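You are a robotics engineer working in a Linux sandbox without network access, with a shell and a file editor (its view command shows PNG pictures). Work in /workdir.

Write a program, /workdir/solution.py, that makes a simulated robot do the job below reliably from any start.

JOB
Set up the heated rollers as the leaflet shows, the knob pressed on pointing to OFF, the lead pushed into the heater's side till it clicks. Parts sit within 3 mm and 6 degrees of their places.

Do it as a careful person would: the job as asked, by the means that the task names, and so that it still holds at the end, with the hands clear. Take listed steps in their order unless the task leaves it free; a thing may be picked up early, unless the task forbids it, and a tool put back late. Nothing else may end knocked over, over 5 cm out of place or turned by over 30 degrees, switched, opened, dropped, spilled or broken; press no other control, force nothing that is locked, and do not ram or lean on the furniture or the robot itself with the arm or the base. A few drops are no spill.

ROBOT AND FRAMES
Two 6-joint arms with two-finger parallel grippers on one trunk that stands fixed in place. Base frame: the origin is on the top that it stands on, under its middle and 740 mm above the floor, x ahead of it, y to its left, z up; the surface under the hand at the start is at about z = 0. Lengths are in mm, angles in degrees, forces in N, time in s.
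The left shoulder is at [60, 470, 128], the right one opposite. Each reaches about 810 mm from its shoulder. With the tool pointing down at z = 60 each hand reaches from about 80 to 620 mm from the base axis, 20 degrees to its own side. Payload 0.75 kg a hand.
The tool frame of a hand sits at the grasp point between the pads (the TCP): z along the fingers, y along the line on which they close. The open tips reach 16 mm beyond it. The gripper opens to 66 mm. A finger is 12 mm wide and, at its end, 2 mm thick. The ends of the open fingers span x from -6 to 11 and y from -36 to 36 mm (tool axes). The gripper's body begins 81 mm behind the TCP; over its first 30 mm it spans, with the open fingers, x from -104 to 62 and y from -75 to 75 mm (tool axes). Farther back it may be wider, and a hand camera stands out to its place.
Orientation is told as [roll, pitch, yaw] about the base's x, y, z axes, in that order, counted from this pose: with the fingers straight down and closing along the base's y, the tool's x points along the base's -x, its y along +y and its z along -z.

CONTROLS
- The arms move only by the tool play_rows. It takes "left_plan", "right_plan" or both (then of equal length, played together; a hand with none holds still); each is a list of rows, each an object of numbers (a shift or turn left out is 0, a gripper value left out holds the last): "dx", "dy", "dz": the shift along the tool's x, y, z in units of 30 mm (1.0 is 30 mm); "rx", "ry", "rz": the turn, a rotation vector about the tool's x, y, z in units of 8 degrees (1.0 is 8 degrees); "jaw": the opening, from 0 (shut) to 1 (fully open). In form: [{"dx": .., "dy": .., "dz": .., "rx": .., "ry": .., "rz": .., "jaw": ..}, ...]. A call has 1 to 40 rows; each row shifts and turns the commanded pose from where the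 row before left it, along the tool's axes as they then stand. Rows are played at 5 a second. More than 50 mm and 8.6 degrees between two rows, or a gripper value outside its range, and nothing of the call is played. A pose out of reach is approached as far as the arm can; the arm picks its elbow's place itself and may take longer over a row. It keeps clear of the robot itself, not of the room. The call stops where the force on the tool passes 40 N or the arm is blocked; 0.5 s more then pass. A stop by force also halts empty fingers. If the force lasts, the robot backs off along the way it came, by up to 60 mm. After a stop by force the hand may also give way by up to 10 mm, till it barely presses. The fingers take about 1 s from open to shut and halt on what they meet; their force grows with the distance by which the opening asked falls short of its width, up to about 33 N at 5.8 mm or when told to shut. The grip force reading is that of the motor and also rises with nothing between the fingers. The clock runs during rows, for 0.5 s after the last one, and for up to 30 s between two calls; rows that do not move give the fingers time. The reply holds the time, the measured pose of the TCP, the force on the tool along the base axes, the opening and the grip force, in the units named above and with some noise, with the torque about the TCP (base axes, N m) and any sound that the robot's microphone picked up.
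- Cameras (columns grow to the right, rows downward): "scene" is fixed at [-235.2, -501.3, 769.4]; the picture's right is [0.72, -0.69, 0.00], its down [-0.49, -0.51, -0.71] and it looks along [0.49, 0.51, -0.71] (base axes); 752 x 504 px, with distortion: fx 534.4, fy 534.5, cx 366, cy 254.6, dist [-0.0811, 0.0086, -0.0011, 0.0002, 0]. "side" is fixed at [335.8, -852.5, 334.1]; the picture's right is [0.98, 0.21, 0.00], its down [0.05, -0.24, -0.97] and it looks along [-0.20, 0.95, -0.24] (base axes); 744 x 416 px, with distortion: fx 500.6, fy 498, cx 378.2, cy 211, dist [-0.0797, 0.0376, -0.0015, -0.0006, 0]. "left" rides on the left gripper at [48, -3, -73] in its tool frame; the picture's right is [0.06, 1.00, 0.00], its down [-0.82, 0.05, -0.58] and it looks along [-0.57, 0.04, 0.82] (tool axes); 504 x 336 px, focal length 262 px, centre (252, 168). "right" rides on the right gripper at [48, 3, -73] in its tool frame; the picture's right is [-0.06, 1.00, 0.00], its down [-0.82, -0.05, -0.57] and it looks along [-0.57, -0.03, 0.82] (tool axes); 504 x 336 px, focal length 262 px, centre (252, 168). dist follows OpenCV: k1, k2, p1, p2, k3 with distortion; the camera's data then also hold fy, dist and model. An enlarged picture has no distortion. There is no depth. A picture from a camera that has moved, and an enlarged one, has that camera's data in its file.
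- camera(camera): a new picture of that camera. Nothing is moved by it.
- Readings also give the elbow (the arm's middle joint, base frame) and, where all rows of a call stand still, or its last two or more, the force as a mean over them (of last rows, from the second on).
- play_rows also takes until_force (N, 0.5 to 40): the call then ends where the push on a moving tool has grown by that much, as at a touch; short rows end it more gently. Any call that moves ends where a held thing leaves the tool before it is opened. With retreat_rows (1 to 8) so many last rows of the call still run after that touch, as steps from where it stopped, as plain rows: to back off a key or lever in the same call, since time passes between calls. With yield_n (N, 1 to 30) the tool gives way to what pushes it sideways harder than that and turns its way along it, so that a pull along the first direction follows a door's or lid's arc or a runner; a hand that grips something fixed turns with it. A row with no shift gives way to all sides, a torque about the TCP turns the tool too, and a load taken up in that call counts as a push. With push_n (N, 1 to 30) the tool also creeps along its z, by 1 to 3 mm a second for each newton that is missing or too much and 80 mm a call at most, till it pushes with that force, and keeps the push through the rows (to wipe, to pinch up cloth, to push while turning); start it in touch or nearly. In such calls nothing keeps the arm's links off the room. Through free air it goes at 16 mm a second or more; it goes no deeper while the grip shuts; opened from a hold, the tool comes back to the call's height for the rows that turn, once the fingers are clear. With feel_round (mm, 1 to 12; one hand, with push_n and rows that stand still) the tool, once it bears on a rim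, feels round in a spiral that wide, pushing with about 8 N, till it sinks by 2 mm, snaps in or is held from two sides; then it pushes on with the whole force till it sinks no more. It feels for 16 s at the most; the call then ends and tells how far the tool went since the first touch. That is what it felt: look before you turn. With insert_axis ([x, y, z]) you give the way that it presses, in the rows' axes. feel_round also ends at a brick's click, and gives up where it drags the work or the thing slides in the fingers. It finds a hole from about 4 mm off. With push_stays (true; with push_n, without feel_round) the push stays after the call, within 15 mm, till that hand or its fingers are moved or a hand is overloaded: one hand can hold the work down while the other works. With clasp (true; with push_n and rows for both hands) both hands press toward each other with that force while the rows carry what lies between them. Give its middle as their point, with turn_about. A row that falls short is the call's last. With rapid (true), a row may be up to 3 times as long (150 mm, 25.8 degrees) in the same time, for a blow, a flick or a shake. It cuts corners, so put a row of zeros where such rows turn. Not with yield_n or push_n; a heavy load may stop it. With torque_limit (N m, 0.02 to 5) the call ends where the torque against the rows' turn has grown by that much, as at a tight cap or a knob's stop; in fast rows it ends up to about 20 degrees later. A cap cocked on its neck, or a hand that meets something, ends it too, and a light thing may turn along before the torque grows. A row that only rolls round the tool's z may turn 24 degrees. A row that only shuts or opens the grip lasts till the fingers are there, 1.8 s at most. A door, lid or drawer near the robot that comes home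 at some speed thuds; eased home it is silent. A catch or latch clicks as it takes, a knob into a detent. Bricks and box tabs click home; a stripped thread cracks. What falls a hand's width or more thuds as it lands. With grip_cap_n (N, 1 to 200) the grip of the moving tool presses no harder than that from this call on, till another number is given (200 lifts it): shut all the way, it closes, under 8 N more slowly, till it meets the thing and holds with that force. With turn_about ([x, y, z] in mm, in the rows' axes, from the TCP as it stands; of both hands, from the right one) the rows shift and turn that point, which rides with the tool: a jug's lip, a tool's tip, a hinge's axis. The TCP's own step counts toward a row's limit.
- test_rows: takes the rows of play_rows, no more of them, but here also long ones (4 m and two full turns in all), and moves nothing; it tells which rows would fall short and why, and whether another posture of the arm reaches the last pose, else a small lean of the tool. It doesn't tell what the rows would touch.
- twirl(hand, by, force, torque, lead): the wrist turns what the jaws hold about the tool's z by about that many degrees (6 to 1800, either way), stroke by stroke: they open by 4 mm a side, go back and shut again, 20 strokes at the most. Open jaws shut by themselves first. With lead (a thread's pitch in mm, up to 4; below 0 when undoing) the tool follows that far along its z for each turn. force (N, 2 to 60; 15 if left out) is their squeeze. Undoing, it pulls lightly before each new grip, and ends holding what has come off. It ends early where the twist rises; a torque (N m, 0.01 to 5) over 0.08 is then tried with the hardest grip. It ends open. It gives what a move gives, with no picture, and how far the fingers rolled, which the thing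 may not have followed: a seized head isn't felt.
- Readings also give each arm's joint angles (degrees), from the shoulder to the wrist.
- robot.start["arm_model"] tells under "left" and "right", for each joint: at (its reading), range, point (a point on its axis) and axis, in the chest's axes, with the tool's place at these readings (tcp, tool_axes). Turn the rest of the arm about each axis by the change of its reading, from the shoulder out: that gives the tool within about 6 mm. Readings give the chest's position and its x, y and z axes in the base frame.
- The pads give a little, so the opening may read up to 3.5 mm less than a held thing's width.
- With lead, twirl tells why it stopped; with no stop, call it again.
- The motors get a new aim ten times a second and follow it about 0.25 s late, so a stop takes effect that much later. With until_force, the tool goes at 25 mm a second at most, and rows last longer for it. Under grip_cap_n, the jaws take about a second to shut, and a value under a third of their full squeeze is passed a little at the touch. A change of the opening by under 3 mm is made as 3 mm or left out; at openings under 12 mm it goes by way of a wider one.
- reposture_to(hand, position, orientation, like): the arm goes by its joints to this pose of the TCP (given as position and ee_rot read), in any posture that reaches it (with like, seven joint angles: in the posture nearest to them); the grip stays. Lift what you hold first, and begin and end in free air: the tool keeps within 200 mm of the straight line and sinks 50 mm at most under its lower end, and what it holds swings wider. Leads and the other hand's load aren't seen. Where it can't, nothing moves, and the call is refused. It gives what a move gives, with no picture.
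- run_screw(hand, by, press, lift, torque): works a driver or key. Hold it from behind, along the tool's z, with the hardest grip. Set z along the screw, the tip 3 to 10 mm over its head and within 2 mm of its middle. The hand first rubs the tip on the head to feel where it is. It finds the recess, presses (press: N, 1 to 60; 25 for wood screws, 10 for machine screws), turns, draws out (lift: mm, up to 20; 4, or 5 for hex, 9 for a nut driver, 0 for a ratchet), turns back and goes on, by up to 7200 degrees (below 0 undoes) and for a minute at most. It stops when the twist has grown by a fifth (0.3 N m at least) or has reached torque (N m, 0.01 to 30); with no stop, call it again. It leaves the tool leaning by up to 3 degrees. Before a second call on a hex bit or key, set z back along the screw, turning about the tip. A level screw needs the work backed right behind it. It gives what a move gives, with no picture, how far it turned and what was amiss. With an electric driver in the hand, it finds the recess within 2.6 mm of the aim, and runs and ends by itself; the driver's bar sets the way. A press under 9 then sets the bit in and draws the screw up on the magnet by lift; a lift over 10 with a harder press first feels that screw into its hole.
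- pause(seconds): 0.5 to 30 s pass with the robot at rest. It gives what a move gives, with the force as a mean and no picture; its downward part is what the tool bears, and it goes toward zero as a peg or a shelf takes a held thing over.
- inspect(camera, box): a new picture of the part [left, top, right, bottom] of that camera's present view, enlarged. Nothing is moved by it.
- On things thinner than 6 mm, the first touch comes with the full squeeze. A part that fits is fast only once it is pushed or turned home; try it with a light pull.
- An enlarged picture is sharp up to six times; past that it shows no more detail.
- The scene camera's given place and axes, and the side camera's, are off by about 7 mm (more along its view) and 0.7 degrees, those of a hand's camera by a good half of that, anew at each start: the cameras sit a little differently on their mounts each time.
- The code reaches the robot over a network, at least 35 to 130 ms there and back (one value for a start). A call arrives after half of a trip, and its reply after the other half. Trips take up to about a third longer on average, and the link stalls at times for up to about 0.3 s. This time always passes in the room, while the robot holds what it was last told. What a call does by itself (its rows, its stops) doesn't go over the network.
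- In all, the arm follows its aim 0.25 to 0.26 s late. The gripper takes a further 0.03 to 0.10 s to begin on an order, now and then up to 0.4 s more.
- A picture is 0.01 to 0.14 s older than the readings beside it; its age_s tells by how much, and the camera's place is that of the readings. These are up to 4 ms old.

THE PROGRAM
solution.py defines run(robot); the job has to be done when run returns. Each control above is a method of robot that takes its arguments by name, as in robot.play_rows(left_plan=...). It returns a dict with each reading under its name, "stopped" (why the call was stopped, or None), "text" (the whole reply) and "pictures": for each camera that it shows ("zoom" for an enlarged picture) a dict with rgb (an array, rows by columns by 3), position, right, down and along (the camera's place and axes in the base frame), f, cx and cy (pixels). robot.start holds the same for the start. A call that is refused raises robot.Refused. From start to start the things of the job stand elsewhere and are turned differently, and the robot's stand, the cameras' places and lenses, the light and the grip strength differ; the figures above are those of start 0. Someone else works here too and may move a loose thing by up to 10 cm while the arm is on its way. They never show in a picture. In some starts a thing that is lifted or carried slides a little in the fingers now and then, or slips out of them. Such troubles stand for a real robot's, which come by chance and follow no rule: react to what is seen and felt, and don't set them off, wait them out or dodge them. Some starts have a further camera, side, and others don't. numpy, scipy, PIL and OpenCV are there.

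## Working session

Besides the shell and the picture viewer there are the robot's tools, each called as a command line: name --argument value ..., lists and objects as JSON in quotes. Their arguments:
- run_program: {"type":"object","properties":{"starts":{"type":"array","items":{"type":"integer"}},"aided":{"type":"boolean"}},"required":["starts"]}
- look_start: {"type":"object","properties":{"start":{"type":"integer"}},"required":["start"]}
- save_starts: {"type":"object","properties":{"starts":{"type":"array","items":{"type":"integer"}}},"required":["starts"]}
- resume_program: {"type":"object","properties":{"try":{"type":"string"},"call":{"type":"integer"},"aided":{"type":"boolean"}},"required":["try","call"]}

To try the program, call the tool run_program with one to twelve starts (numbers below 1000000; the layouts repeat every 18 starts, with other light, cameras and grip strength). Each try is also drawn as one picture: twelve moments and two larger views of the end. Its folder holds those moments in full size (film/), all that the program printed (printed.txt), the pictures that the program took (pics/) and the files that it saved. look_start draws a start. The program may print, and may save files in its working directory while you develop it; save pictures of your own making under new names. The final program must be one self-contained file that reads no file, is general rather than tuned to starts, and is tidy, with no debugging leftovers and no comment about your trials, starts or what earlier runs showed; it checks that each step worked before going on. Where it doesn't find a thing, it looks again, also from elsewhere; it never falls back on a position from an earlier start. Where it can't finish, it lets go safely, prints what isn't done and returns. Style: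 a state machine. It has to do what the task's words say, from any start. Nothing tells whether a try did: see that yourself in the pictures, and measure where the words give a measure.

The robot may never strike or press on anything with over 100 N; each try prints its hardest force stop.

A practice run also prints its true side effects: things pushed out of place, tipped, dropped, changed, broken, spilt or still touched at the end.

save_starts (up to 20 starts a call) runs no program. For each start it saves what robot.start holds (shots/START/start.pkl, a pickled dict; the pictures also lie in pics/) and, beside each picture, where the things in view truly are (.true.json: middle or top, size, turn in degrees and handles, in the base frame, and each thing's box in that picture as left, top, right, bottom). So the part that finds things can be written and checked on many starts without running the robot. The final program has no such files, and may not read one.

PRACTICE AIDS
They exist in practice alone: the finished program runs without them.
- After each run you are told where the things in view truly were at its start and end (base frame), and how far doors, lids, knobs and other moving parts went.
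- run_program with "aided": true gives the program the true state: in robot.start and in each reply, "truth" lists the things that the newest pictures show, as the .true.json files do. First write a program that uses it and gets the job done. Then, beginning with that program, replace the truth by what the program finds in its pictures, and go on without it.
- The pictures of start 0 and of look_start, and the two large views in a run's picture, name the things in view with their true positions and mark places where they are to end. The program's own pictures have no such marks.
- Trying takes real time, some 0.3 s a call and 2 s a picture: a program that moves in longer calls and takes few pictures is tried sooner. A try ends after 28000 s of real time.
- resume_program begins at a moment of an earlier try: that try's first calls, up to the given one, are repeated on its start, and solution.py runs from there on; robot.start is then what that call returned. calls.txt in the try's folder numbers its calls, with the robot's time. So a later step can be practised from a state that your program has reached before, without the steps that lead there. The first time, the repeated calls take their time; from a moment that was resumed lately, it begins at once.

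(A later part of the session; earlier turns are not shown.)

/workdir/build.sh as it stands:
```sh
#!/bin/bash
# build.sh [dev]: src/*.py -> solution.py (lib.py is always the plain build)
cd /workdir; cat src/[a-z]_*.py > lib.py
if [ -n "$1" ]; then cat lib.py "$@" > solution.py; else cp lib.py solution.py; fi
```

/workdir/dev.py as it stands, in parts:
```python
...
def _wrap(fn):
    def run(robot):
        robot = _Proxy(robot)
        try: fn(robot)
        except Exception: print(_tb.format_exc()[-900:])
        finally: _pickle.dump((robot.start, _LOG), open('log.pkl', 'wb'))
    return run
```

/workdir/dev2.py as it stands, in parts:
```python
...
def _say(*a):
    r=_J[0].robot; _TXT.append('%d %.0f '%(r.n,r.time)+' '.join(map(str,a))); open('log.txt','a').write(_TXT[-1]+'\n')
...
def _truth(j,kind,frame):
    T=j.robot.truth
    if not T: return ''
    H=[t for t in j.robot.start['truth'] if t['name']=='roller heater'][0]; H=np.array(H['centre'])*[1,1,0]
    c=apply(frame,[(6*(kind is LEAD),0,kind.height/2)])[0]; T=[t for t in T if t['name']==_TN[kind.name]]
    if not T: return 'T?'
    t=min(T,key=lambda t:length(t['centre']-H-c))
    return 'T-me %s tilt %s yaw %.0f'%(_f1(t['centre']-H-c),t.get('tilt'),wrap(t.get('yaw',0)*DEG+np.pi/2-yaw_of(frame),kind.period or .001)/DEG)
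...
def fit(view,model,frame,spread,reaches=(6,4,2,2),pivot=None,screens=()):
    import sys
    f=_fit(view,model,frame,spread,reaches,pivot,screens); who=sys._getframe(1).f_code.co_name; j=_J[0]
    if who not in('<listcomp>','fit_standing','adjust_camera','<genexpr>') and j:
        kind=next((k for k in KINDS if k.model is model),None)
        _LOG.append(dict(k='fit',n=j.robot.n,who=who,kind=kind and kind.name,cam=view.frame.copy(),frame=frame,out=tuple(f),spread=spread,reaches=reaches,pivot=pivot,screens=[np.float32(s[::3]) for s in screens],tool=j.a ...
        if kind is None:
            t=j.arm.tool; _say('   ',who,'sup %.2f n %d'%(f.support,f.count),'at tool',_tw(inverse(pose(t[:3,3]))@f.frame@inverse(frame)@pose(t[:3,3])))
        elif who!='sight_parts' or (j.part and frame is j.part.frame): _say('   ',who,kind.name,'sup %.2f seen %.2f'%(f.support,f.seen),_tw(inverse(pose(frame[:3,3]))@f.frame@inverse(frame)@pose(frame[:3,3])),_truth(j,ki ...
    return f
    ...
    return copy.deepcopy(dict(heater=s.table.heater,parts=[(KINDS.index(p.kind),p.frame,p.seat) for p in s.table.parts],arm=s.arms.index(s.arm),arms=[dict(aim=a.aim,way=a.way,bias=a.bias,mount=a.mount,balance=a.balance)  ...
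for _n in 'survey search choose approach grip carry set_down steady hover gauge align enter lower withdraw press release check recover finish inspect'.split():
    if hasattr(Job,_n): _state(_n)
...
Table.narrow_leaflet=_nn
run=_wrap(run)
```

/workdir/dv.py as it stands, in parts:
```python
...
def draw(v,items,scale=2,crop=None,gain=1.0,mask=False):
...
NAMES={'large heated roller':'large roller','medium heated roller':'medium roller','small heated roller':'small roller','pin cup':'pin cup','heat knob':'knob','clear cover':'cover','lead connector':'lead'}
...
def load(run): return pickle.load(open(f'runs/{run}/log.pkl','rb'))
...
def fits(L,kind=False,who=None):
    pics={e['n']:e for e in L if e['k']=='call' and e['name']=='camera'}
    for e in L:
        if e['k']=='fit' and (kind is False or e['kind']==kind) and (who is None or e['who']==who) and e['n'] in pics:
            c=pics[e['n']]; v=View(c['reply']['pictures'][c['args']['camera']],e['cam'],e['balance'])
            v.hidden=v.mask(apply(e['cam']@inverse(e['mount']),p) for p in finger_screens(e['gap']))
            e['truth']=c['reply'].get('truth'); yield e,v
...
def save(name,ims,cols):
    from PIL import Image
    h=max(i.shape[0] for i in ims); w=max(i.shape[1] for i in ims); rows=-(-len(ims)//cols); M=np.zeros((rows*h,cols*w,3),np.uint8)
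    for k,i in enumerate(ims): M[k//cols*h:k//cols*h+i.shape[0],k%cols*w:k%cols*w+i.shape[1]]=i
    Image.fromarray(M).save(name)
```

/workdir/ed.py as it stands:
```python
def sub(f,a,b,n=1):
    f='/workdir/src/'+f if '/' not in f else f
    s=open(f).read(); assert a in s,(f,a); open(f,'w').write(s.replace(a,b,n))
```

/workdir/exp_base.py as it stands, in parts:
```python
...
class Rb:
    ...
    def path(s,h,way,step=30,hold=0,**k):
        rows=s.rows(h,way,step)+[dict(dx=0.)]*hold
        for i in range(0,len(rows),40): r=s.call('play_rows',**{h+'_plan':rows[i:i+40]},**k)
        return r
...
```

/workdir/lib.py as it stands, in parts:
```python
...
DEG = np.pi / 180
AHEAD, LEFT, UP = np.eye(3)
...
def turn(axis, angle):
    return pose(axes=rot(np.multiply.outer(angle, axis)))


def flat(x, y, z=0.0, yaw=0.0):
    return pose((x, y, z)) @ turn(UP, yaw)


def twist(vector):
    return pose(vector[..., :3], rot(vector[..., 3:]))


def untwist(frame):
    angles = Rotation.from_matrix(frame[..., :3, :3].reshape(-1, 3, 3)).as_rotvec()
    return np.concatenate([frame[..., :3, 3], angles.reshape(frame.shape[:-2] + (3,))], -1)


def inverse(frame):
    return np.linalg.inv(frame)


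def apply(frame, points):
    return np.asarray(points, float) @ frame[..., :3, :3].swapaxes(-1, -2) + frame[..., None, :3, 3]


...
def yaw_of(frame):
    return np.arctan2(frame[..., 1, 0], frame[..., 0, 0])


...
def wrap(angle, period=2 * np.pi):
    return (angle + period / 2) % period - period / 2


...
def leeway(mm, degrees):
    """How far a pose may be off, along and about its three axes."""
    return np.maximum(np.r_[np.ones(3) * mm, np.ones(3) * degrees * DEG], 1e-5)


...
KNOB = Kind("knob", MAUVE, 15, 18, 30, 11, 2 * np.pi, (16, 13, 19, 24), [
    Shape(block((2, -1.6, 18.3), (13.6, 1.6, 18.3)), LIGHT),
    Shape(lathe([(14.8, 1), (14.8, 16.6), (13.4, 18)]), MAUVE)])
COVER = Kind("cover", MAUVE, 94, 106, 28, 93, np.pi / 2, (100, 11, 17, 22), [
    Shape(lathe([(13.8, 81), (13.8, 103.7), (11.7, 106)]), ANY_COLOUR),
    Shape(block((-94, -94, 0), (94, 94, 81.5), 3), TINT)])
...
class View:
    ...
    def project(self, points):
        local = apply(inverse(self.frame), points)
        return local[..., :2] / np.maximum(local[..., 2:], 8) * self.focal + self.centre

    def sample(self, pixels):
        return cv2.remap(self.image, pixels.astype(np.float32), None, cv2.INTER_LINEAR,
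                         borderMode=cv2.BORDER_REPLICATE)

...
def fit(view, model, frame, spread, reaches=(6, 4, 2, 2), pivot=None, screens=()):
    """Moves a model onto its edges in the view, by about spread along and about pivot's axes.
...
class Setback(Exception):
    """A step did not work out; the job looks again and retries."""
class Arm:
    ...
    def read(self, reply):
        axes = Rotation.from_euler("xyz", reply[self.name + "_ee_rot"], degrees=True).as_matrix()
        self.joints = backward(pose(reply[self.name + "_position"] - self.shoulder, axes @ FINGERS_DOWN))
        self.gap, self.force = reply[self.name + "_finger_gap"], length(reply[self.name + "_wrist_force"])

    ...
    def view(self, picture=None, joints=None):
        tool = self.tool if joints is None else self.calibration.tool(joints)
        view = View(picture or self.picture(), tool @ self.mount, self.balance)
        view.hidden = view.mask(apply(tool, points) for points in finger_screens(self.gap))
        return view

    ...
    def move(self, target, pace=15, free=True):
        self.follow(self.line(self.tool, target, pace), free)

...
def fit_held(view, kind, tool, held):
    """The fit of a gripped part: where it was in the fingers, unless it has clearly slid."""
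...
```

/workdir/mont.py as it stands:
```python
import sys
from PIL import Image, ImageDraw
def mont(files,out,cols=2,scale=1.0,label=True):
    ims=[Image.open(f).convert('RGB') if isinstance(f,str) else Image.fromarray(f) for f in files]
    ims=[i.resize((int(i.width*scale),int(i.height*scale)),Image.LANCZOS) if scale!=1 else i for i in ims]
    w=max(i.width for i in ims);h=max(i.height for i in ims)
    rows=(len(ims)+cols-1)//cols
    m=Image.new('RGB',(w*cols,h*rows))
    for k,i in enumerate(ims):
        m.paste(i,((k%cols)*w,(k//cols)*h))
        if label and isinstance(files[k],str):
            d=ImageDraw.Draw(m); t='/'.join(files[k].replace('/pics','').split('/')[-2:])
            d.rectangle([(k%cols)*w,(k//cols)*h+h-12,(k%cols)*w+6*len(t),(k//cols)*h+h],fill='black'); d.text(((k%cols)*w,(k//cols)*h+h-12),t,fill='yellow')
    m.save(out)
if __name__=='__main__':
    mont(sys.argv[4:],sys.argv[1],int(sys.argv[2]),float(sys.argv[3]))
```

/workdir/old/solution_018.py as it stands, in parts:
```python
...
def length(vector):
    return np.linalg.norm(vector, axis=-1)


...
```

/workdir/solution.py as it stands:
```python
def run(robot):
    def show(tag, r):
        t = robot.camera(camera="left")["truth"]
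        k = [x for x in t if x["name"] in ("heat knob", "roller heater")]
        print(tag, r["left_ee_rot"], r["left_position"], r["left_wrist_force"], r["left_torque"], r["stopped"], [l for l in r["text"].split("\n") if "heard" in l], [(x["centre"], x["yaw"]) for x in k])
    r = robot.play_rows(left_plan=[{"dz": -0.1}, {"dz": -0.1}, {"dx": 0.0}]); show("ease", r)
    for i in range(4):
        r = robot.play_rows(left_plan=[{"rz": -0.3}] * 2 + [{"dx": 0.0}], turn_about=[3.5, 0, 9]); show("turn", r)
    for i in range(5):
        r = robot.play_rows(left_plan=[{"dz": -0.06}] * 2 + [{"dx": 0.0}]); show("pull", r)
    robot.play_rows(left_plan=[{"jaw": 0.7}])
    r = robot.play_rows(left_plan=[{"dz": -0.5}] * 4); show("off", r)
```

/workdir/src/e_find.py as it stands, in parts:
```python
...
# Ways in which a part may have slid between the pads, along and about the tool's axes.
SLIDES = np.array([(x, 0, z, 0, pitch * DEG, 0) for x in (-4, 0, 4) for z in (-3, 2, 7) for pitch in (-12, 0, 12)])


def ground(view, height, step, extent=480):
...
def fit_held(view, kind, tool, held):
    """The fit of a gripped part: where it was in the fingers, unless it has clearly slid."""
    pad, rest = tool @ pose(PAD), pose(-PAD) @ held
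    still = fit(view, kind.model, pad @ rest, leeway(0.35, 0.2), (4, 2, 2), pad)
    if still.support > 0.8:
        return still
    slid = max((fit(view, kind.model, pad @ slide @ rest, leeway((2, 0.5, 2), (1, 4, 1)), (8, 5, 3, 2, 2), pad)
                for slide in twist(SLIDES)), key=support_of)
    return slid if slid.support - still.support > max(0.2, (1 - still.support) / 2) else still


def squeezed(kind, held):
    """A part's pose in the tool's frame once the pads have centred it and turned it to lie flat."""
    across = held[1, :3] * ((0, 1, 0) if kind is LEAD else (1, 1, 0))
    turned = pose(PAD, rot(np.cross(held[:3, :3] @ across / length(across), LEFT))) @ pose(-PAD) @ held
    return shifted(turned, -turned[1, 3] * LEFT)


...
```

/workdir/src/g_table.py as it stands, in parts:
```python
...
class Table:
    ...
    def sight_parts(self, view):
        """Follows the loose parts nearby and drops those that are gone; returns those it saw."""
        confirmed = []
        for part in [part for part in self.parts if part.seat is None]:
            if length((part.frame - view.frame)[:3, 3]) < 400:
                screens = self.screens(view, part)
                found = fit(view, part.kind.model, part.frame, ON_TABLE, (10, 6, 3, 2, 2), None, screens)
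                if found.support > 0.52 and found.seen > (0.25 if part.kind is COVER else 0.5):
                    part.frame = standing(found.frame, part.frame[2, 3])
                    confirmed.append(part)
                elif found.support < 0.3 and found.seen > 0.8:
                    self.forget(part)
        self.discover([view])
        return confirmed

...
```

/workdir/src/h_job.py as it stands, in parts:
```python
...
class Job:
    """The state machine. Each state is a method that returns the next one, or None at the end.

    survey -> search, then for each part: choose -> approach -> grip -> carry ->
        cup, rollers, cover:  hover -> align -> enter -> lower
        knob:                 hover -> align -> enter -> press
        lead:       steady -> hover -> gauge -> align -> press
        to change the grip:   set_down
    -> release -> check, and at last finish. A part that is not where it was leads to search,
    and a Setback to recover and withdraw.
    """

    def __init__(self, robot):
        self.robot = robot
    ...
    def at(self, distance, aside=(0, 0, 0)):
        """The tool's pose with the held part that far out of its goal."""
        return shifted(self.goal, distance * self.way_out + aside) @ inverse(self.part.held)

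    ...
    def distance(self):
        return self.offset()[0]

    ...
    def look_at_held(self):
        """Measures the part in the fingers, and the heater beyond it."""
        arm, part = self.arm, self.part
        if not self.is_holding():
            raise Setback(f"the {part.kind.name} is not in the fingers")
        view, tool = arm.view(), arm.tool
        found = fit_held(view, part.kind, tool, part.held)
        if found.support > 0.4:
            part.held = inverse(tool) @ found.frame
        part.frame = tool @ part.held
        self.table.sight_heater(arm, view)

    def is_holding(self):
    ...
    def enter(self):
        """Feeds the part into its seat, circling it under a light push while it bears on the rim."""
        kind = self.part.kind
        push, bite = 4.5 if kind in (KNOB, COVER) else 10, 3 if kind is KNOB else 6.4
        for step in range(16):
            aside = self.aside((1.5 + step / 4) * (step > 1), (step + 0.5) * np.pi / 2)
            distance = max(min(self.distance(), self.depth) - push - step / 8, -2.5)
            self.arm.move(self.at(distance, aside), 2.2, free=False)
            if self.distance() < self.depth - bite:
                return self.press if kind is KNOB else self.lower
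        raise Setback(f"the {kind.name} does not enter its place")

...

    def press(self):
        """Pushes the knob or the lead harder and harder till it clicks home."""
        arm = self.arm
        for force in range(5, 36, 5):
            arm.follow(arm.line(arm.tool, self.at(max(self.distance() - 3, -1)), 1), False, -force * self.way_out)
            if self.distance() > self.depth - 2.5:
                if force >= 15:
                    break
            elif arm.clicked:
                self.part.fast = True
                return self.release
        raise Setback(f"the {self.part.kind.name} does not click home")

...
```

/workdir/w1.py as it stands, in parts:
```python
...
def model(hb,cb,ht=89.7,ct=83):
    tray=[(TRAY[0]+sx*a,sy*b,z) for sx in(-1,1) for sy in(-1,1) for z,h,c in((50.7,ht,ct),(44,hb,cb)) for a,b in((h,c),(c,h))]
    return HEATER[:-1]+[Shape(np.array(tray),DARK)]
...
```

resume_program --try "018_start46" --call 328 --aided true

```text
start 46: the program ran to its end; ended at 545 s after 23 calls; force stops 0; side effects: none; picture: runs/019_start46/film.png
truly, at the start (base frame, mm): large heated roller middle [503.0, -65.0, 31.0], turned 44.0 degrees; large heated roller middle [91.0, 40.0, 31.0], turned 137.0 degrees; large heated roller middle [299.0, -72.0, 31.0], turned 111.0 degrees; medium heated roller middle [423.0, -84.0, 31.0], turned 123.0 degrees; medium heated roller middle [267.0, -145.0, 31.0], turned 7.0 degrees; small heated roller middle [351.0, -14.0, 31.0], turned 7.0 degrees; small heated roller middle [350.0, -216.0, 31.0], turned 61.0 degrees; small heated roller middle [174.0, -251.0, 31.0], turned -9.0 degrees; pin cup middle [172.0, 24.0, 25.0], turned 31.0 degrees; clear cover middle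 [368.0, 338.0, 53.0], turned -87.0 degrees; heat knob middle [99.0, 166.0, 9.0], turned -55.0 degrees; lead connector middle [213.0, -68.0, 8.0], turned 5.0 degrees; roller heater middle [353.0, 120.0, 46.0], turned -90.0 degrees; heater lead middle [382.0, -224.0, 3.0]; wide-tooth comb middle [334.0, -342.0, 19.0], turned -90.0 degrees; wooden rest middle [333.0, -365.0, 8.0], turned -90.0 degrees
truly, at the end (base frame, mm): large heated roller middle [435.0, 63.0, 83.0], turned 71.0 degrees; large heated roller middle [437.0, 121.0, 83.0], turned -136.0 degrees; large heated roller middle [439.0, 179.0, 83.0], turned 125.0 degrees; medium heated roller middle [378.0, 64.0, 83.0], turned 119.0 degrees; medium heated roller middle [381.0, 180.0, 83.0], turned 31.0 degrees; small heated roller middle [322.0, 182.0, 83.0], turned 29.0 degrees; small heated roller middle [319.0, 65.0, 83.0], turned 85.0 degrees; small heated roller middle [321.0, 123.0, 83.0], turned 99.0 degrees; pin cup middle [380.0, 123.0, 77.0], turned 67.0 degrees; clear cover middle [368.0, 338.0, 53.0], turned -87.0 degrees; heat knob middle [243.0, 76.0, 53.0], turned -109.0 degrees; lead connector middle [213.0, -68.0, 8.0], turned 5.0 degrees; roller heater middle [351.0, 123.0, 46.0], turned -91.0 degrees; coconut oil bottle middle [378.0, -480.0, 54.0], turned -90.0 degrees; oil cap middle [278.0, -485.0, 22.0], turned 90.0 degrees; dripper nozzle middle [278.0, -402.0, 22.0], turned 90.0 degrees
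ease [-2.2, -1.3, -88.3] [242.0, 66.2, 64.6] [-2.7, 5.1, 5.0] [-0.18, -0.11, -0.04] None [] [([246.0, 70.0, 53.0], -107.0), ([353.0, 120.0, 46.0], -90.0)]
turn [-2.2, -1.2, -87.2] [242.0, 66.2, 64.6] [-1.6, 5.7, 5.4] [-0.16, 0.0, -0.49] None [] [([246.0, 70.0, 53.0], -107.0), ([353.0, 120.0, 46.0], -90.0)]
turn [-2.2, -1.0, -82.9] [242.1, 65.8, 64.4] [-1.7, 3.4, 5.7] [-0.13, -0.18, -0.53] None [] [([246.0, 70.0, 53.0], -107.0), ([353.0, 120.0, 46.0], -90.0)]
turn [-2.3, -0.7, -76.5] [242.4, 65.8, 64.3] [-1.5, 5.3, 4.4] [-0.15, -0.17, -0.38] None [] [([246.0, 70.0, 53.0], -107.0), ([353.0, 120.0, 46.0], -90.0)]
turn [-2.3, -0.7, -72.7] [242.6, 65.5, 64.3] [-1.2, 2.5, 4.3] [-0.17, -0.02, -0.46] None [] [([246.0, 70.0, 53.0], -107.0), ([353.0, 120.0, 46.0], -90.0)]
pull [-2.3, -0.6, -72.4] [242.6, 65.6, 64.3] [0.3, 1.2, -2.1] [-0.26, -0.07, -0.43] None [] [([246.0, 70.0, 53.0], -107.0), ([353.0, 120.0, 46.0], -90.0)]
pull [-2.3, -0.5, -72.2] [242.6, 65.6, 64.4] [0.4, -0.6, -5.1] [-0.23, -0.21, -0.39] None [] [([246.0, 70.0, 53.0], -107.0), ([353.0, 120.0, 46.0], -90.0)]
pull [-2.5, 0.2, -72.1] [241.3, 67.7, 64.3] [0.1, 1.0, -9.5] [-0.28, -0.21, -0.38] None [] [([245.0, 72.0, 53.0], -108.0), ([352.0, 121.0, 46.0], -91.0)]
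pull [-2.6, 0.7, -72.1] [240.4, 69.0, 64.3] [-1.3, -0.3, -11.4] [-0.24, -0.22, -0.33] None [] [([244.0, 74.0, 53.0], -108.0), ([352.0, 122.0, 46.0], -91.0)]
pull [-2.7, 1.3, -72.1] [239.5, 70.8, 65.0] [-2.1, 2.9, -13.1] [-0.33, -0.08, -0.43] None [] [([243.0, 76.0, 54.0], -108.0), ([351.0, 123.0, 46.0], -91.0)]
off [-2.8, 1.6, -69.5] [244.1, 69.3, 124.3] [1.4, -0.7, -3.3] [-0.2, 0.01, 0.0] None [] [([243.0, 76.0, 53.0], -109.0), ([351.0, 123.0, 46.0], -91.0)]
```

```bash
cd /workdir; cp old/solution_018.py solution.py
cat > kn.py <<'E'
from dv import *
import glob,os
D=[]
for run in sorted(glob.glob('runs/01[4578]_start*')):
    run=os.path.basename(run); st,L=load(run); state={}
    s=None
    for e in L:
        if e['k']=='state': s=e['name']
        if e['k']=='fit': e['state']=s
    for e,v in fits(L):
        if e['kind'] in('knob','cover') and e['who'] in('fit_held',) or (e['kind']=='knob' and e['who']=='sight_parts' and e['state']=='approach' and length((e['frame']-e['cam'])[:3,3])<170):
            T=[t for t in e['truth'] if NAMES.get(t['name'])==e['kind']]
            if T:
                v.image=v.image.astype(np.float16); D.append((run,{k:e[k] for k in('n','who','kind','state','frame','out','tool','gap')},v,T[0]))
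pickle.dump(D,open('v/held.pkl','wb')); print(len(D))
E
python kn.py; ls -la v/held.pkl; grep -h "RESULT knob" runs/01[4578]_*/log.txt | awk '{printf "%s ", $NF}'; echo;  grep -h "RESULT cover" runs/01[4578]_*/log.txt | awk '{printf "%s ", $NF}'
```

```text
379
-rw-r--r-- 1 agent agent 449803498 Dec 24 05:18 v/held.pkl
-1 1 2 1 1 1 1 1 1 1 2 -1 1 1 2 1 1 1 1 1 2 1 1 -1 1 -2 2 2 1 0 1 0 1 0 -17 1 1 1 1 1 
0 0 0 0 0 0 0 0 0 0 0 0 0 0 0 0 0 0 0 0 0 0 1 1 0 0 0 0 0 0 0 0 0 0 0 0 0 0 0 0 
```

```bash
cd /workdir && cat > kn2.py <<'E'
from dv import *
D=pickle.load(open('v/held.pkl','rb'))
def line_angle(view, frame):
    ticks = np.arange(-12, 12.1, 0.3)
    points = np.stack(np.meshgrid(ticks, ticks, KNOB.height), -1)[:, :, 0]
    on_top = length(points[..., :2]) < 12
    light = view.sample(view.project(apply(frame, points))).min(-1)[on_top]
    dark, white = np.percentile(light, (50, 98))
    line = points[on_top][light > (dark + white) / 2, :2]
    middle = line.mean(0)
    spread, axes = np.linalg.eigh(np.cov(line.T))
    along = axes[:, 1] * np.sign(axes[:, 1] @ middle)
    return np.arctan2(middle[1], middle[0]), np.arctan2(along[1], along[0]), white/dark, np.sqrt(spread), length(middle)
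R=[]
for run,e,v,t in D:
    if e['kind']!='knob': continue
    v.image=v.image.astype(np.float32)
    f=e['out'][0]; true=wrap(t['yaw']*DEG+np.pi/2-yaw_of(f))
    a,b,c,s,m=line_angle(v,f)
    g=fit(v,KNOB.model[:1],f@turn(UP,a),leeway((1,1,0),(0,0,10)),(3,2,2))
    R.append([e['who']=='fit_held',-true/DEG,(a-true)/DEG,(b-true)/DEG,wrap(yaw_of(inverse(f)@g.frame)-true)/DEG,g.support,g.count,c,*s,m])
    v.image=None
R=np.array(R)
for k in (0,1):
    r=R[R[:,0]==k,1:]; print(len(r),'old centroid axis fit sup count contrast s0 s1 m'); print(r.mean(0)); print(r.std(0)); print(r.min(0)); print(r.max(0))
E
python kn2.py
```

```text
56 old centroid axis fit sup count contrast s0 s1 m
[-0.89 13.55 10.3  14.49  0.76 16.21  3.11  1.08  3.39  7.15]
[ 1.6  50.43 50.68 50.12  0.42  9.    1.1   0.69  1.37  1.33]
[  -7.57 -123.3  -175.1  -123.3     0.      0.      1.      0.27    2.7     2.6 ]
[  3.2  148.21 171.12 148.21   1.    23.     4.4    4.21   9.56  11.01]
128 old centroid axis fit sup count contrast s0 s1 m
[-0.58 -1.71 -0.12 -0.21  0.96 23.88  3.6   0.88  2.83  6.91]
[2.45 2.63 0.62 0.47 0.05 2.6  0.72 0.04 0.11 0.2 ]
[-2.73 -4.62 -1.39 -1.34  0.83 17.    2.17  0.79  2.62  6.45]
[17.69  6.86  1.3   1.06  1.   30.    5.89  0.96  3.15  7.36]
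```

```bash
cd /workdir && cp -r src old/src_018 && python - <<'E'
from ed import sub
sub('e_find.py','''for pitch in (-12, 0, 12)])
''','''for pitch in (-12, 0, 12)])
SWIVELS = np.array([-21, -15, -9, -4, 4, 9, 15, 21]) * DEG  # turns of the cover about its round handle
''')
sub('e_find.py','''    slid = max((fit(view, kind.model, pad @ slide @ rest, leeway((2, 0.5, 2), (1, 4, 1)), (8, 5, 3, 2, 2), pad)
                for slide in twist(SLIDES)), key=support_of)
    return slid if slid.support - still.support > max(0.2, (1 - still.support) / 2) else still
''','''    guesses = pad @ twist(SLIDES) @ rest
    if kind is COVER:
        guesses = np.r_[guesses, pad @ rest @ turn(UP, SWIVELS)]
    slid = max((fit(view, kind.model, guess, leeway((2, 0.5, 2), (1, 4, 1)), (8, 5, 3, 2, 2), pad)
                for guess in guesses), key=support_of)
    return slid if slid.support - still.support > max(0.2, (1 - still.support) / 2) else still


def fit_line(view, knob):
    """The fit of the knob's white line, whichever way it points; the knob's pose is only turned."""
    def fit_from(yaw):
        found = fit(view, KNOB.model[:1], knob @ turn(UP, yaw), leeway((1, 1, 0), (0, 0, 10)), (5, 3, 2, 2))
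        return found._replace(frame=knob @ turn(UP, yaw_of(inverse(knob) @ found.frame)))

    rough = max(map(fit_from, np.arange(0, 360, 15) * DEG), key=support_of)
    return fit_from(yaw_of(inverse(knob) @ rough.frame))
''')
E
./build.sh dev.py dev2.py
cat > kn3.py <<'E'
from dv import *
import time
D=pickle.load(open('v/held.pkl','rb')); rng=np.random.default_rng(0)
R=[];t0=time.time()
for run,e,v,t in D:
    if e['kind']!='knob' or e['who']!='fit_held': continue
    v.image=v.image.astype(np.float32)
    row=[]
    for off in (0,1,2.5):
        f=e['out'][0]@flat(*rng.normal(0,off/1.4,2),0,rng.uniform(-3,3))
        g=fit_line(v,f); row+=[wrap(t['yaw']*DEG+np.pi/2-yaw_of(g.frame))/DEG,g.support,g.count]
    R.append(row); v.image=None
r=np.array(R); print(time.time()-t0,len(r)); print(r.mean(0)); print(r.std(0)); print(r.min(0)); print(r.max(0))
print(r[abs(r[:,6])>2.5][:,6:])
E
OMP_NUM_THREADS=1 python kn3.py
```

```text
25.231341123580933 128
[ 0.2   0.96 23.88  0.15  0.96 23.8   1.11  0.82 20.26]
[ 0.48  0.05  2.59  0.61  0.06  2.62 13.83  0.25  6.61]
[ -1.11   0.83  17.    -1.87   0.77  17.   -32.07   0.1    3.  ]
[ 1.4   1.   30.    1.99  1.   30.   90.92  1.   30.  ]
[[  7.87   0.45  13.  ]
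 [ 23.38   0.24   5.  ]
 [  2.71   0.7    7.  ]
 [-25.05   0.1    3.  ]
 [ -9.38   0.11   3.  ]
 [ -3.18   0.74  20.  ]
 [  3.76   0.96  25.  ]
 [-32.07   0.11   3.  ]
 [ -2.75   0.96  23.  ]
 [ 87.62   0.29   7.  ]
 [ -6.91   0.52  12.  ]
 [ -2.89   0.1    3.  ]
 [  4.82   0.54  15.  ]
 [-13.04   0.38   8.  ]
 [ 65.01   0.12   3.  ]
 [-23.21   0.12   3.  ]
 [-31.46   0.14   4.  ]
 [-14.52   0.2    6.  ]
 [ 90.92   0.17   4.  ]]
```

```bash
cd /workdir && cat > kn4.py <<'E'
from dv import *
import time
D=pickle.load(open('v/held.pkl','rb')); rng=np.random.default_rng(0)
D=[d for d in D if d[1]['kind']=='cover' and d[0][:3] in('017','018') and d[1]['state'] in('carry','hover') and d[1]['out'][2]>.4]
t0=time.time(); A=[0,1.5,-3,6,-12,18]
print(len(D),A)
for run,e,v,t in D[::2]:
    v.image=v.image.astype(np.float32); row=''
    for a in A:
        f=e['out'][0]; g=fit_held(v,COVER,e['tool'],inverse(e['tool'])@f@turn(UP,a*DEG)); d=untwist(inverse(f)@g.frame)
        row+=' | %4.1f %5.1f %.2f'%(length(d[:3]),d[5]/DEG,g.support)
    print(run[-7:],e['state'],row,flush=True); v.image=None
print(time.time()-t0)
E
OMP_NUM_THREADS=1 python kn4.py
```

```text
40 [0, 1.5, -3, 6, -12, 18]
start16 carry  |  0.4  -0.0 0.71 |  0.2   1.5 0.67 |  2.1  -1.3 0.85 |  0.3   6.0 0.61 | 17.6 -11.6 0.86 |  3.5  38.9 0.87
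start17 carry  |  0.1  -0.0 0.87 |  0.2   0.0 0.87 |  0.7  -0.2 0.89 |  0.2   6.0 0.72 |  0.2 -12.0 0.70 |  0.2  18.0 0.66
start32 carry  |  0.1   0.0 0.83 |  0.1   1.5 0.84 |  0.1  -3.0 0.81 |  0.1   6.0 0.82 |  0.1 -12.0 0.88 |  0.1  18.0 0.85
start35 carry  |  0.1   0.1 0.86 |  0.2   1.4 0.75 |  0.1  -3.0 0.67 |  0.1   6.0 0.77 |  0.1 -12.0 0.71 |  0.1  18.0 0.70
start36 carry  |  0.4  -0.0 0.88 |  0.5   1.5 0.90 |  0.2  -3.0 0.84 |  0.2   6.0 0.85 |  0.1 -12.0 0.85 |  0.1  18.0 0.82
start41 carry  |  0.3  -0.0 0.79 |  0.3   1.5 0.80 |  0.4  -3.0 0.82 |  0.3   6.0 0.79 |  0.3 -12.0 0.79 |  0.3  18.0 0.69
start44 carry  |  0.1   0.0 0.82 |  0.1   1.5 0.84 |  0.0  -3.0 0.75 |  0.2   6.0 0.79 |  0.1 -12.0 0.78 |  0.1  18.0 0.79
start49 hover  |  0.2  -0.0 0.75 |  0.1   1.5 0.72 |  0.2  -3.0 0.71 |  0.2   6.0 0.76 |  0.2 -12.0 0.73 |  0.2  18.0 0.73
start50 hover  |  0.1   0.0 0.73 |  0.2   1.5 0.76 |  0.1  -3.0 0.75 |  0.1   6.0 0.74 |  0.1 -12.0 0.77 |  0.1  18.0 0.76
start38 hover  |  0.4   0.1 0.87 |  0.4   1.4 0.83 |  0.7   0.3 0.89 |  0.7   0.6 0.90 |  0.4   0.7 0.91 |  0.4   0.7 0.91
start39 hover  |  0.0   0.0 0.88 |  0.3   1.4 0.69 |  0.5  -0.4 0.87 |  0.4   0.3 0.86 |  1.0   2.6 0.81 |  0.1  18.0 0.61
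start40 hover  |  0.2  -0.0 0.86 |  0.1   1.5 0.79 |  0.3  -3.0 0.82 |  0.9  -2.6 0.87 |  0.1 -12.0 0.72 |  0.0  18.0 0.67
start42 hover  |  0.2   0.0 0.80 |  0.0   1.5 0.82 |  0.1  -3.0 0.77 |  0.0   6.0 0.78 |  0.1 -12.0 0.74 |  0.1  18.0 0.74
start43 hover  |  0.1   0.0 0.76 |  0.1   1.5 0.75 |  0.1  -3.0 0.79 |  0.1   6.0 0.78 |  0.1 -12.0 0.81 |  0.1  18.0 0.79
start45 hover  |  0.1   0.0 0.85 |  0.1   1.5 0.81 |  0.1  -3.0 0.73 |  0.0   6.0 0.72 |  0.0 -12.0 0.73 |  0.0  18.0 0.71
start46 hover  |  0.1  -0.0 0.78 |  1.2  -0.6 0.80 |  0.1  -3.0 0.61 |  1.4  -0.7 0.80 |  1.4  -0.7 0.80 |  1.4  -0.7 0.80
start47 hover  |  0.1   0.0 0.90 |  0.3   1.4 0.80 |  0.1  -3.0 0.72 |  0.8   0.2 0.89 |  0.2 -12.0 0.63 | 13.4  17.7 0.86
start48 hover  |  0.2  -0.0 0.94 |  0.1   1.5 0.78 |  0.1  -3.0 0.85 |  0.0   6.0 0.74 |  0.1 -12.0 0.78 |  0.0  18.0 0.70
start51 hover  |  0.1   0.0 0.80 |  0.1   1.5 0.82 |  0.1  -3.0 0.69 |  0.1   6.0 0.80 |  0.1 -12.0 0.75 |  0.1  18.0 0.76
start52 hover  |  0.0  -0.0 0.89 |  0.1   1.4 0.85 |  0.3  -3.0 0.77 |  0.2  -1.2 0.88 |  0.2  -1.2 0.88 |  0.2  -1.2 0.88
18.410446166992188
```

```bash
cd /workdir && cat > kn5.py <<'E'
from dv import *
D=pickle.load(open('v/held.pkl','rb'))
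D=[d for d in D if d[1]['kind']=='cover']
pickle.dump(D,open('v/heldcover.pkl','wb'))
ims=[]
for run,e,v,t in D:
    if run in('017_start32','018_start42','018_start46'):
        v.image=v.image.astype(np.float32); ims.append(draw(v,[(COVER.model,e['out'][0])],1)); print(run,e['state'],e['out'][2:])
save('v/a.png',ims,4)
E
python kn5.py
```

```text
017_start32 grip (np.float64(0.9210526315789473), np.float64(0.5757575757575758), 70)
017_start32 carry (np.float64(0.5657894736842105), np.float64(0.5757575757575758), 43)
017_start32 hover (np.float64(0.4025974025974026), np.float64(0.5833333333333334), 31)
017_start32 lower (np.float64(0.5), np.float64(0.5757575757575758), 38)
018_start42 grip (np.float64(0.8170731707317073), np.float64(0.5815602836879432), 67)
018_start42 carry (np.float64(0.7625), np.float64(0.5673758865248227), 61)
018_start42 hover (np.float64(0.8271604938271605), np.float64(0.574468085106383), 67)
018_start42 lower (np.float64(0.8395061728395061), np.float64(0.574468085106383), 68)
018_start46 grip (np.float64(0.9195402298850575), np.float64(0.4887640449438202), 80)
018_start46 carry (np.float64(0.7840909090909091), np.float64(0.4943820224719101), 69)
018_start46 hover (np.float64(0.7840909090909091), np.float64(0.4943820224719101), 69)
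018_start46 lower (np.float64(0.8505747126436781), np.float64(0.4860335195530726), 74)
```

View /workdir/v/a.png

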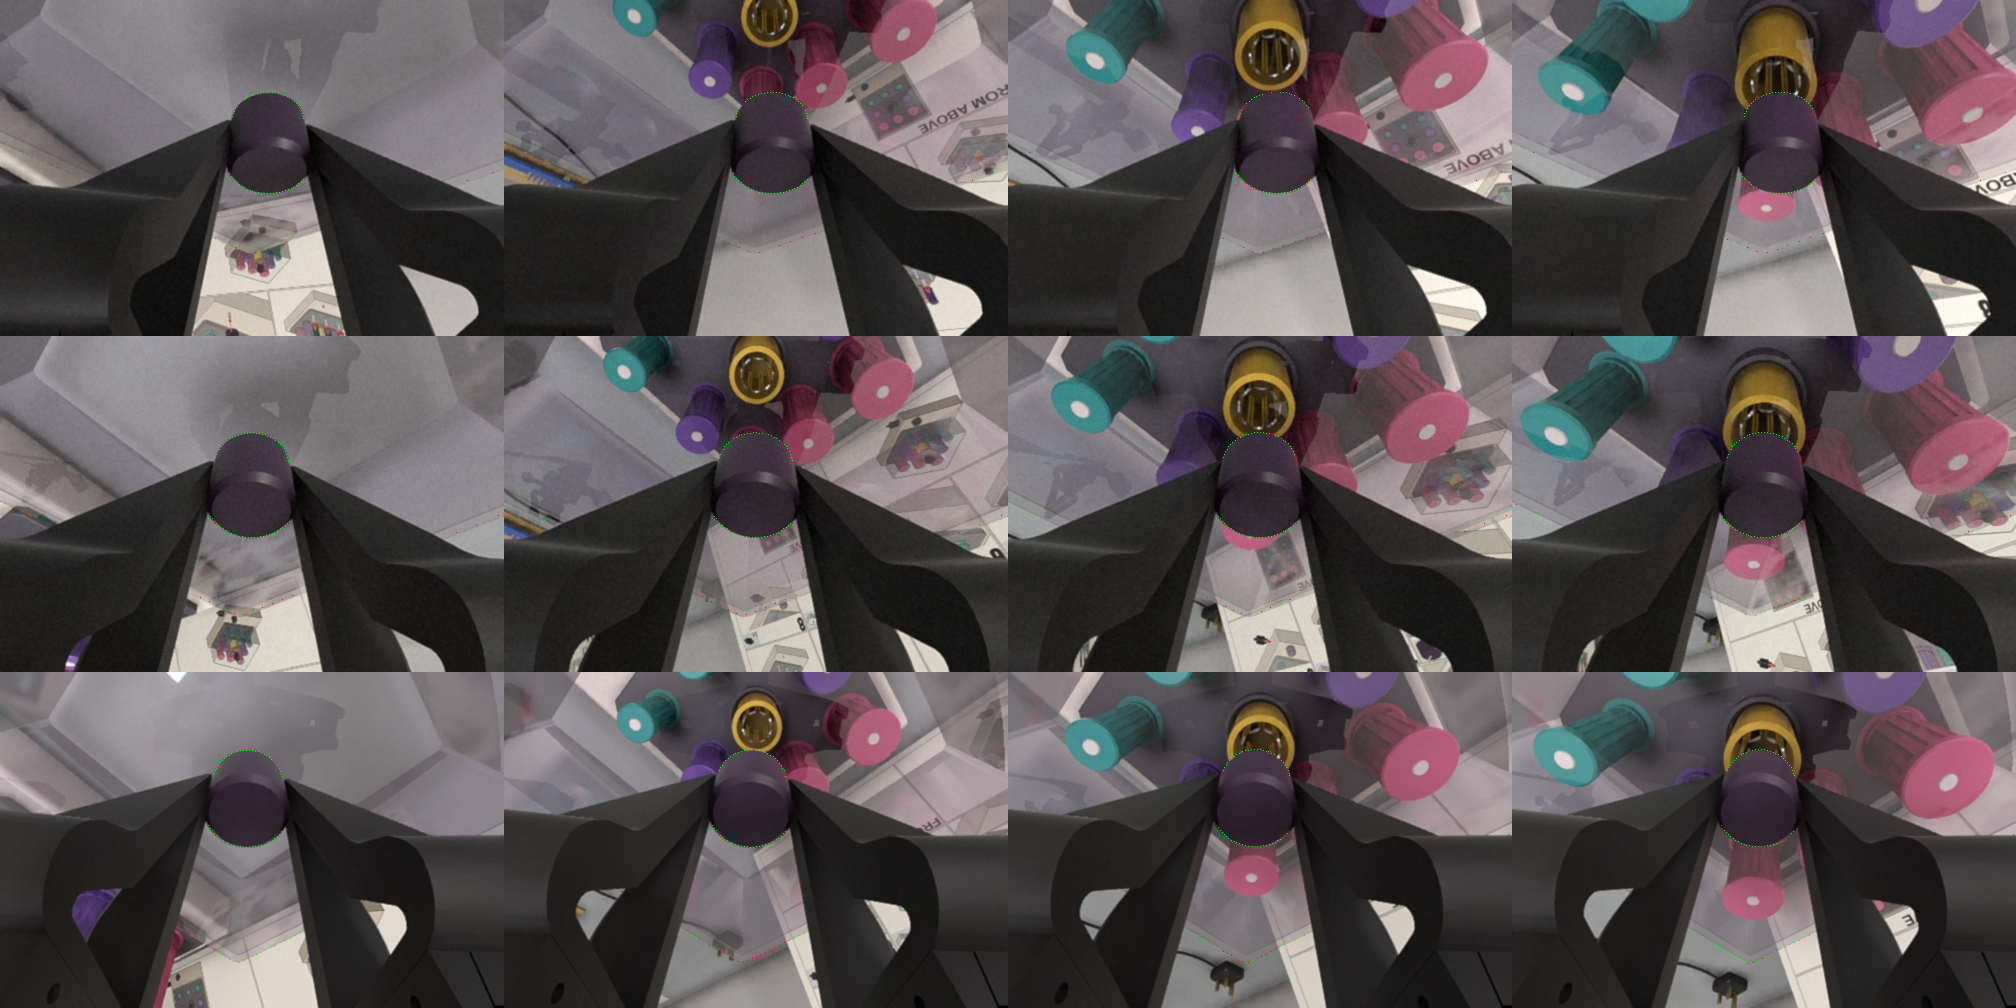

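```bash
cd /workdir && cp old/src_018/e_find.py src/e_find.py && python - <<'E'
from ed import sub
sub('e_find.py','''def squeezed(kind, held):''','''def line_angle(view, knob):
    """By how much the knob's white line is turned from where this pose has it; None if not seen."""
    def fit_from(angle):
        return fit(view, KNOB.model[:1], knob @ turn(UP, angle), leeway((1, 1, 0), (0, 0, 10)), (5, 3, 2, 2))

    rough = max(map(fit_from, np.arange(0, 360, 15) * DEG), key=support_of)
    found = fit_from(yaw_of(inverse(knob) @ rough.frame))
    return yaw_of(inverse(knob) @ found.frame) if found.support > 0.7 and found.seen > 0.6 else None


def squeezed(kind, held):''')
sub('g_table.py','''                    confirmed.append(part)
''','''                    if part.kind is KNOB:
                        part.frame = part.frame @ turn(UP, line_angle(view, part.frame) or 0)
                    confirmed.append(part)
''')
sub('h_job.py','''            part.held = inverse(tool) @ found.frame
''','''            part.held = inverse(tool) @ found.frame
        if part.kind is KNOB:
            part.held = part.held @ turn(UP, line_angle(view, tool @ part.held) or 0)
''')
sub('h_job.py','''hover -> align -> enter -> press''','''hover -> align -> enter -> point -> press''')
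sub('h_job.py','''return self.press if kind is KNOB else self.lower''','''return self.point if kind is KNOB else self.lower''')
sub('h_job.py','''    def press(self):''','''    def point(self):
        """Makes sure that the knob points to OFF, as it cannot be turned once it has clicked."""
        arm, part = self.arm, self.part
        for _ in range(4):
            angle = line_angle(arm.view(), arm.tool @ part.held)
            if angle is not None:
                part.held = part.held @ turn(UP, angle)
                if abs(yaw_of(inverse(self.goal) @ arm.tool @ part.held)) < 2.5 * DEG:
                    return self.press
                arm.move(self.at(self.distance()), 3, free=False)
        raise Setback("the knob is not seen to point to OFF")

    def press(self):''')
E
sed -i 's/align enter lower withdraw/align enter point lower withdraw/' dev2.py
sed -i "s/if who not in('<listcomp>','fit_standing','adjust_camera','<genexpr>')/if who not in('<listcomp>','fit_standing','adjust_camera','<genexpr>','fit_from')/" dev2.py
python - <<'E'
s=open('/workdir/dev2.py').read()
s=s.replace("run=_wrap(run)","""_la=line_angle
def line_angle(view,knob):
    a=_la(view,knob); _say('    LINE',a if a is None else '%.1f'%(a/DEG),_truth(_J[0],KNOB,knob@turn(UP,a or 0))); return a
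run=_wrap(run)""")
open('/workdir/dev2.py','w').write(s)
E
./build.sh dev.py dev2.py
cat > kn6.py <<'E'
from dv import *
import glob,os
R=[]
for run in sorted(glob.glob('runs/01[578]_start*')):
    run=os.path.basename(run); st,L=load(run)
    for e,v in fits(L,'knob'):
        T=[t for t in e['truth'] if t['name']=='heat knob']
        if T and e['out'][2]>.52 and e['out'][3]>.5:
            f=e['out'][0]; a=line_angle(v,f)
            R.append([e['who']=='fit_held',length((f-e['cam'])[:3,3]),wrap(T[0]['yaw']*DEG+np.pi/2-yaw_of(f))/DEG,np.nan if a is None else wrap(T[0]['yaw']*DEG+np.pi/2-yaw_of(f)-a)/DEG])
R=np.array(R)
for h,lo,hi in((1,0,999),(0,0,170),(0,170,260),(0,260,330),(0,330,999)):
    r=R[(R[:,0]==h)&(R[:,1]>lo)&(R[:,1]<hi)]; print(h,lo,hi,len(r),'old max %.1f'%abs(r[:,2]).max(),'none',np.isnan(r[:,3]).sum(),'new sd %.1f max %.1f'%(np.nanstd(r[:,3]),np.nanmax(abs(r[:,3]))))
E
OMP_NUM_THREADS=1 python kn6.py
```

```text
1 0 999 95 old max 17.7 none 0 new sd 0.4 max 1.3
0 0 170 32 old max 2.4 none 0 new sd 0.5 max 1.6
0 170 260 42 old max 3.3 none 0 new sd 0.6 max 2.2
0 260 330 11 old max 10.8 none 0 new sd 1.1 max 2.7
0 330 999 15 old max 12.4 none 3 new sd 2.0 max 6.0
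```

```bash
cd /workdir && rm v/held.pkl; df -h /workdir | tail -1; ./build.sh && OMP_NUM_THREADS=1 timeout 500 python fake.py 3 2>&1 | tail -4; ./build.sh dev.py dev2.py
```

```text
/dev/vda        252G  7.2G   74G   9% /
All parts are in their places.
layout 3 seated 12 calls 392 steps 126 t 549 clear (5.394131996124823, 'table', 361) left [] cpu 52
```

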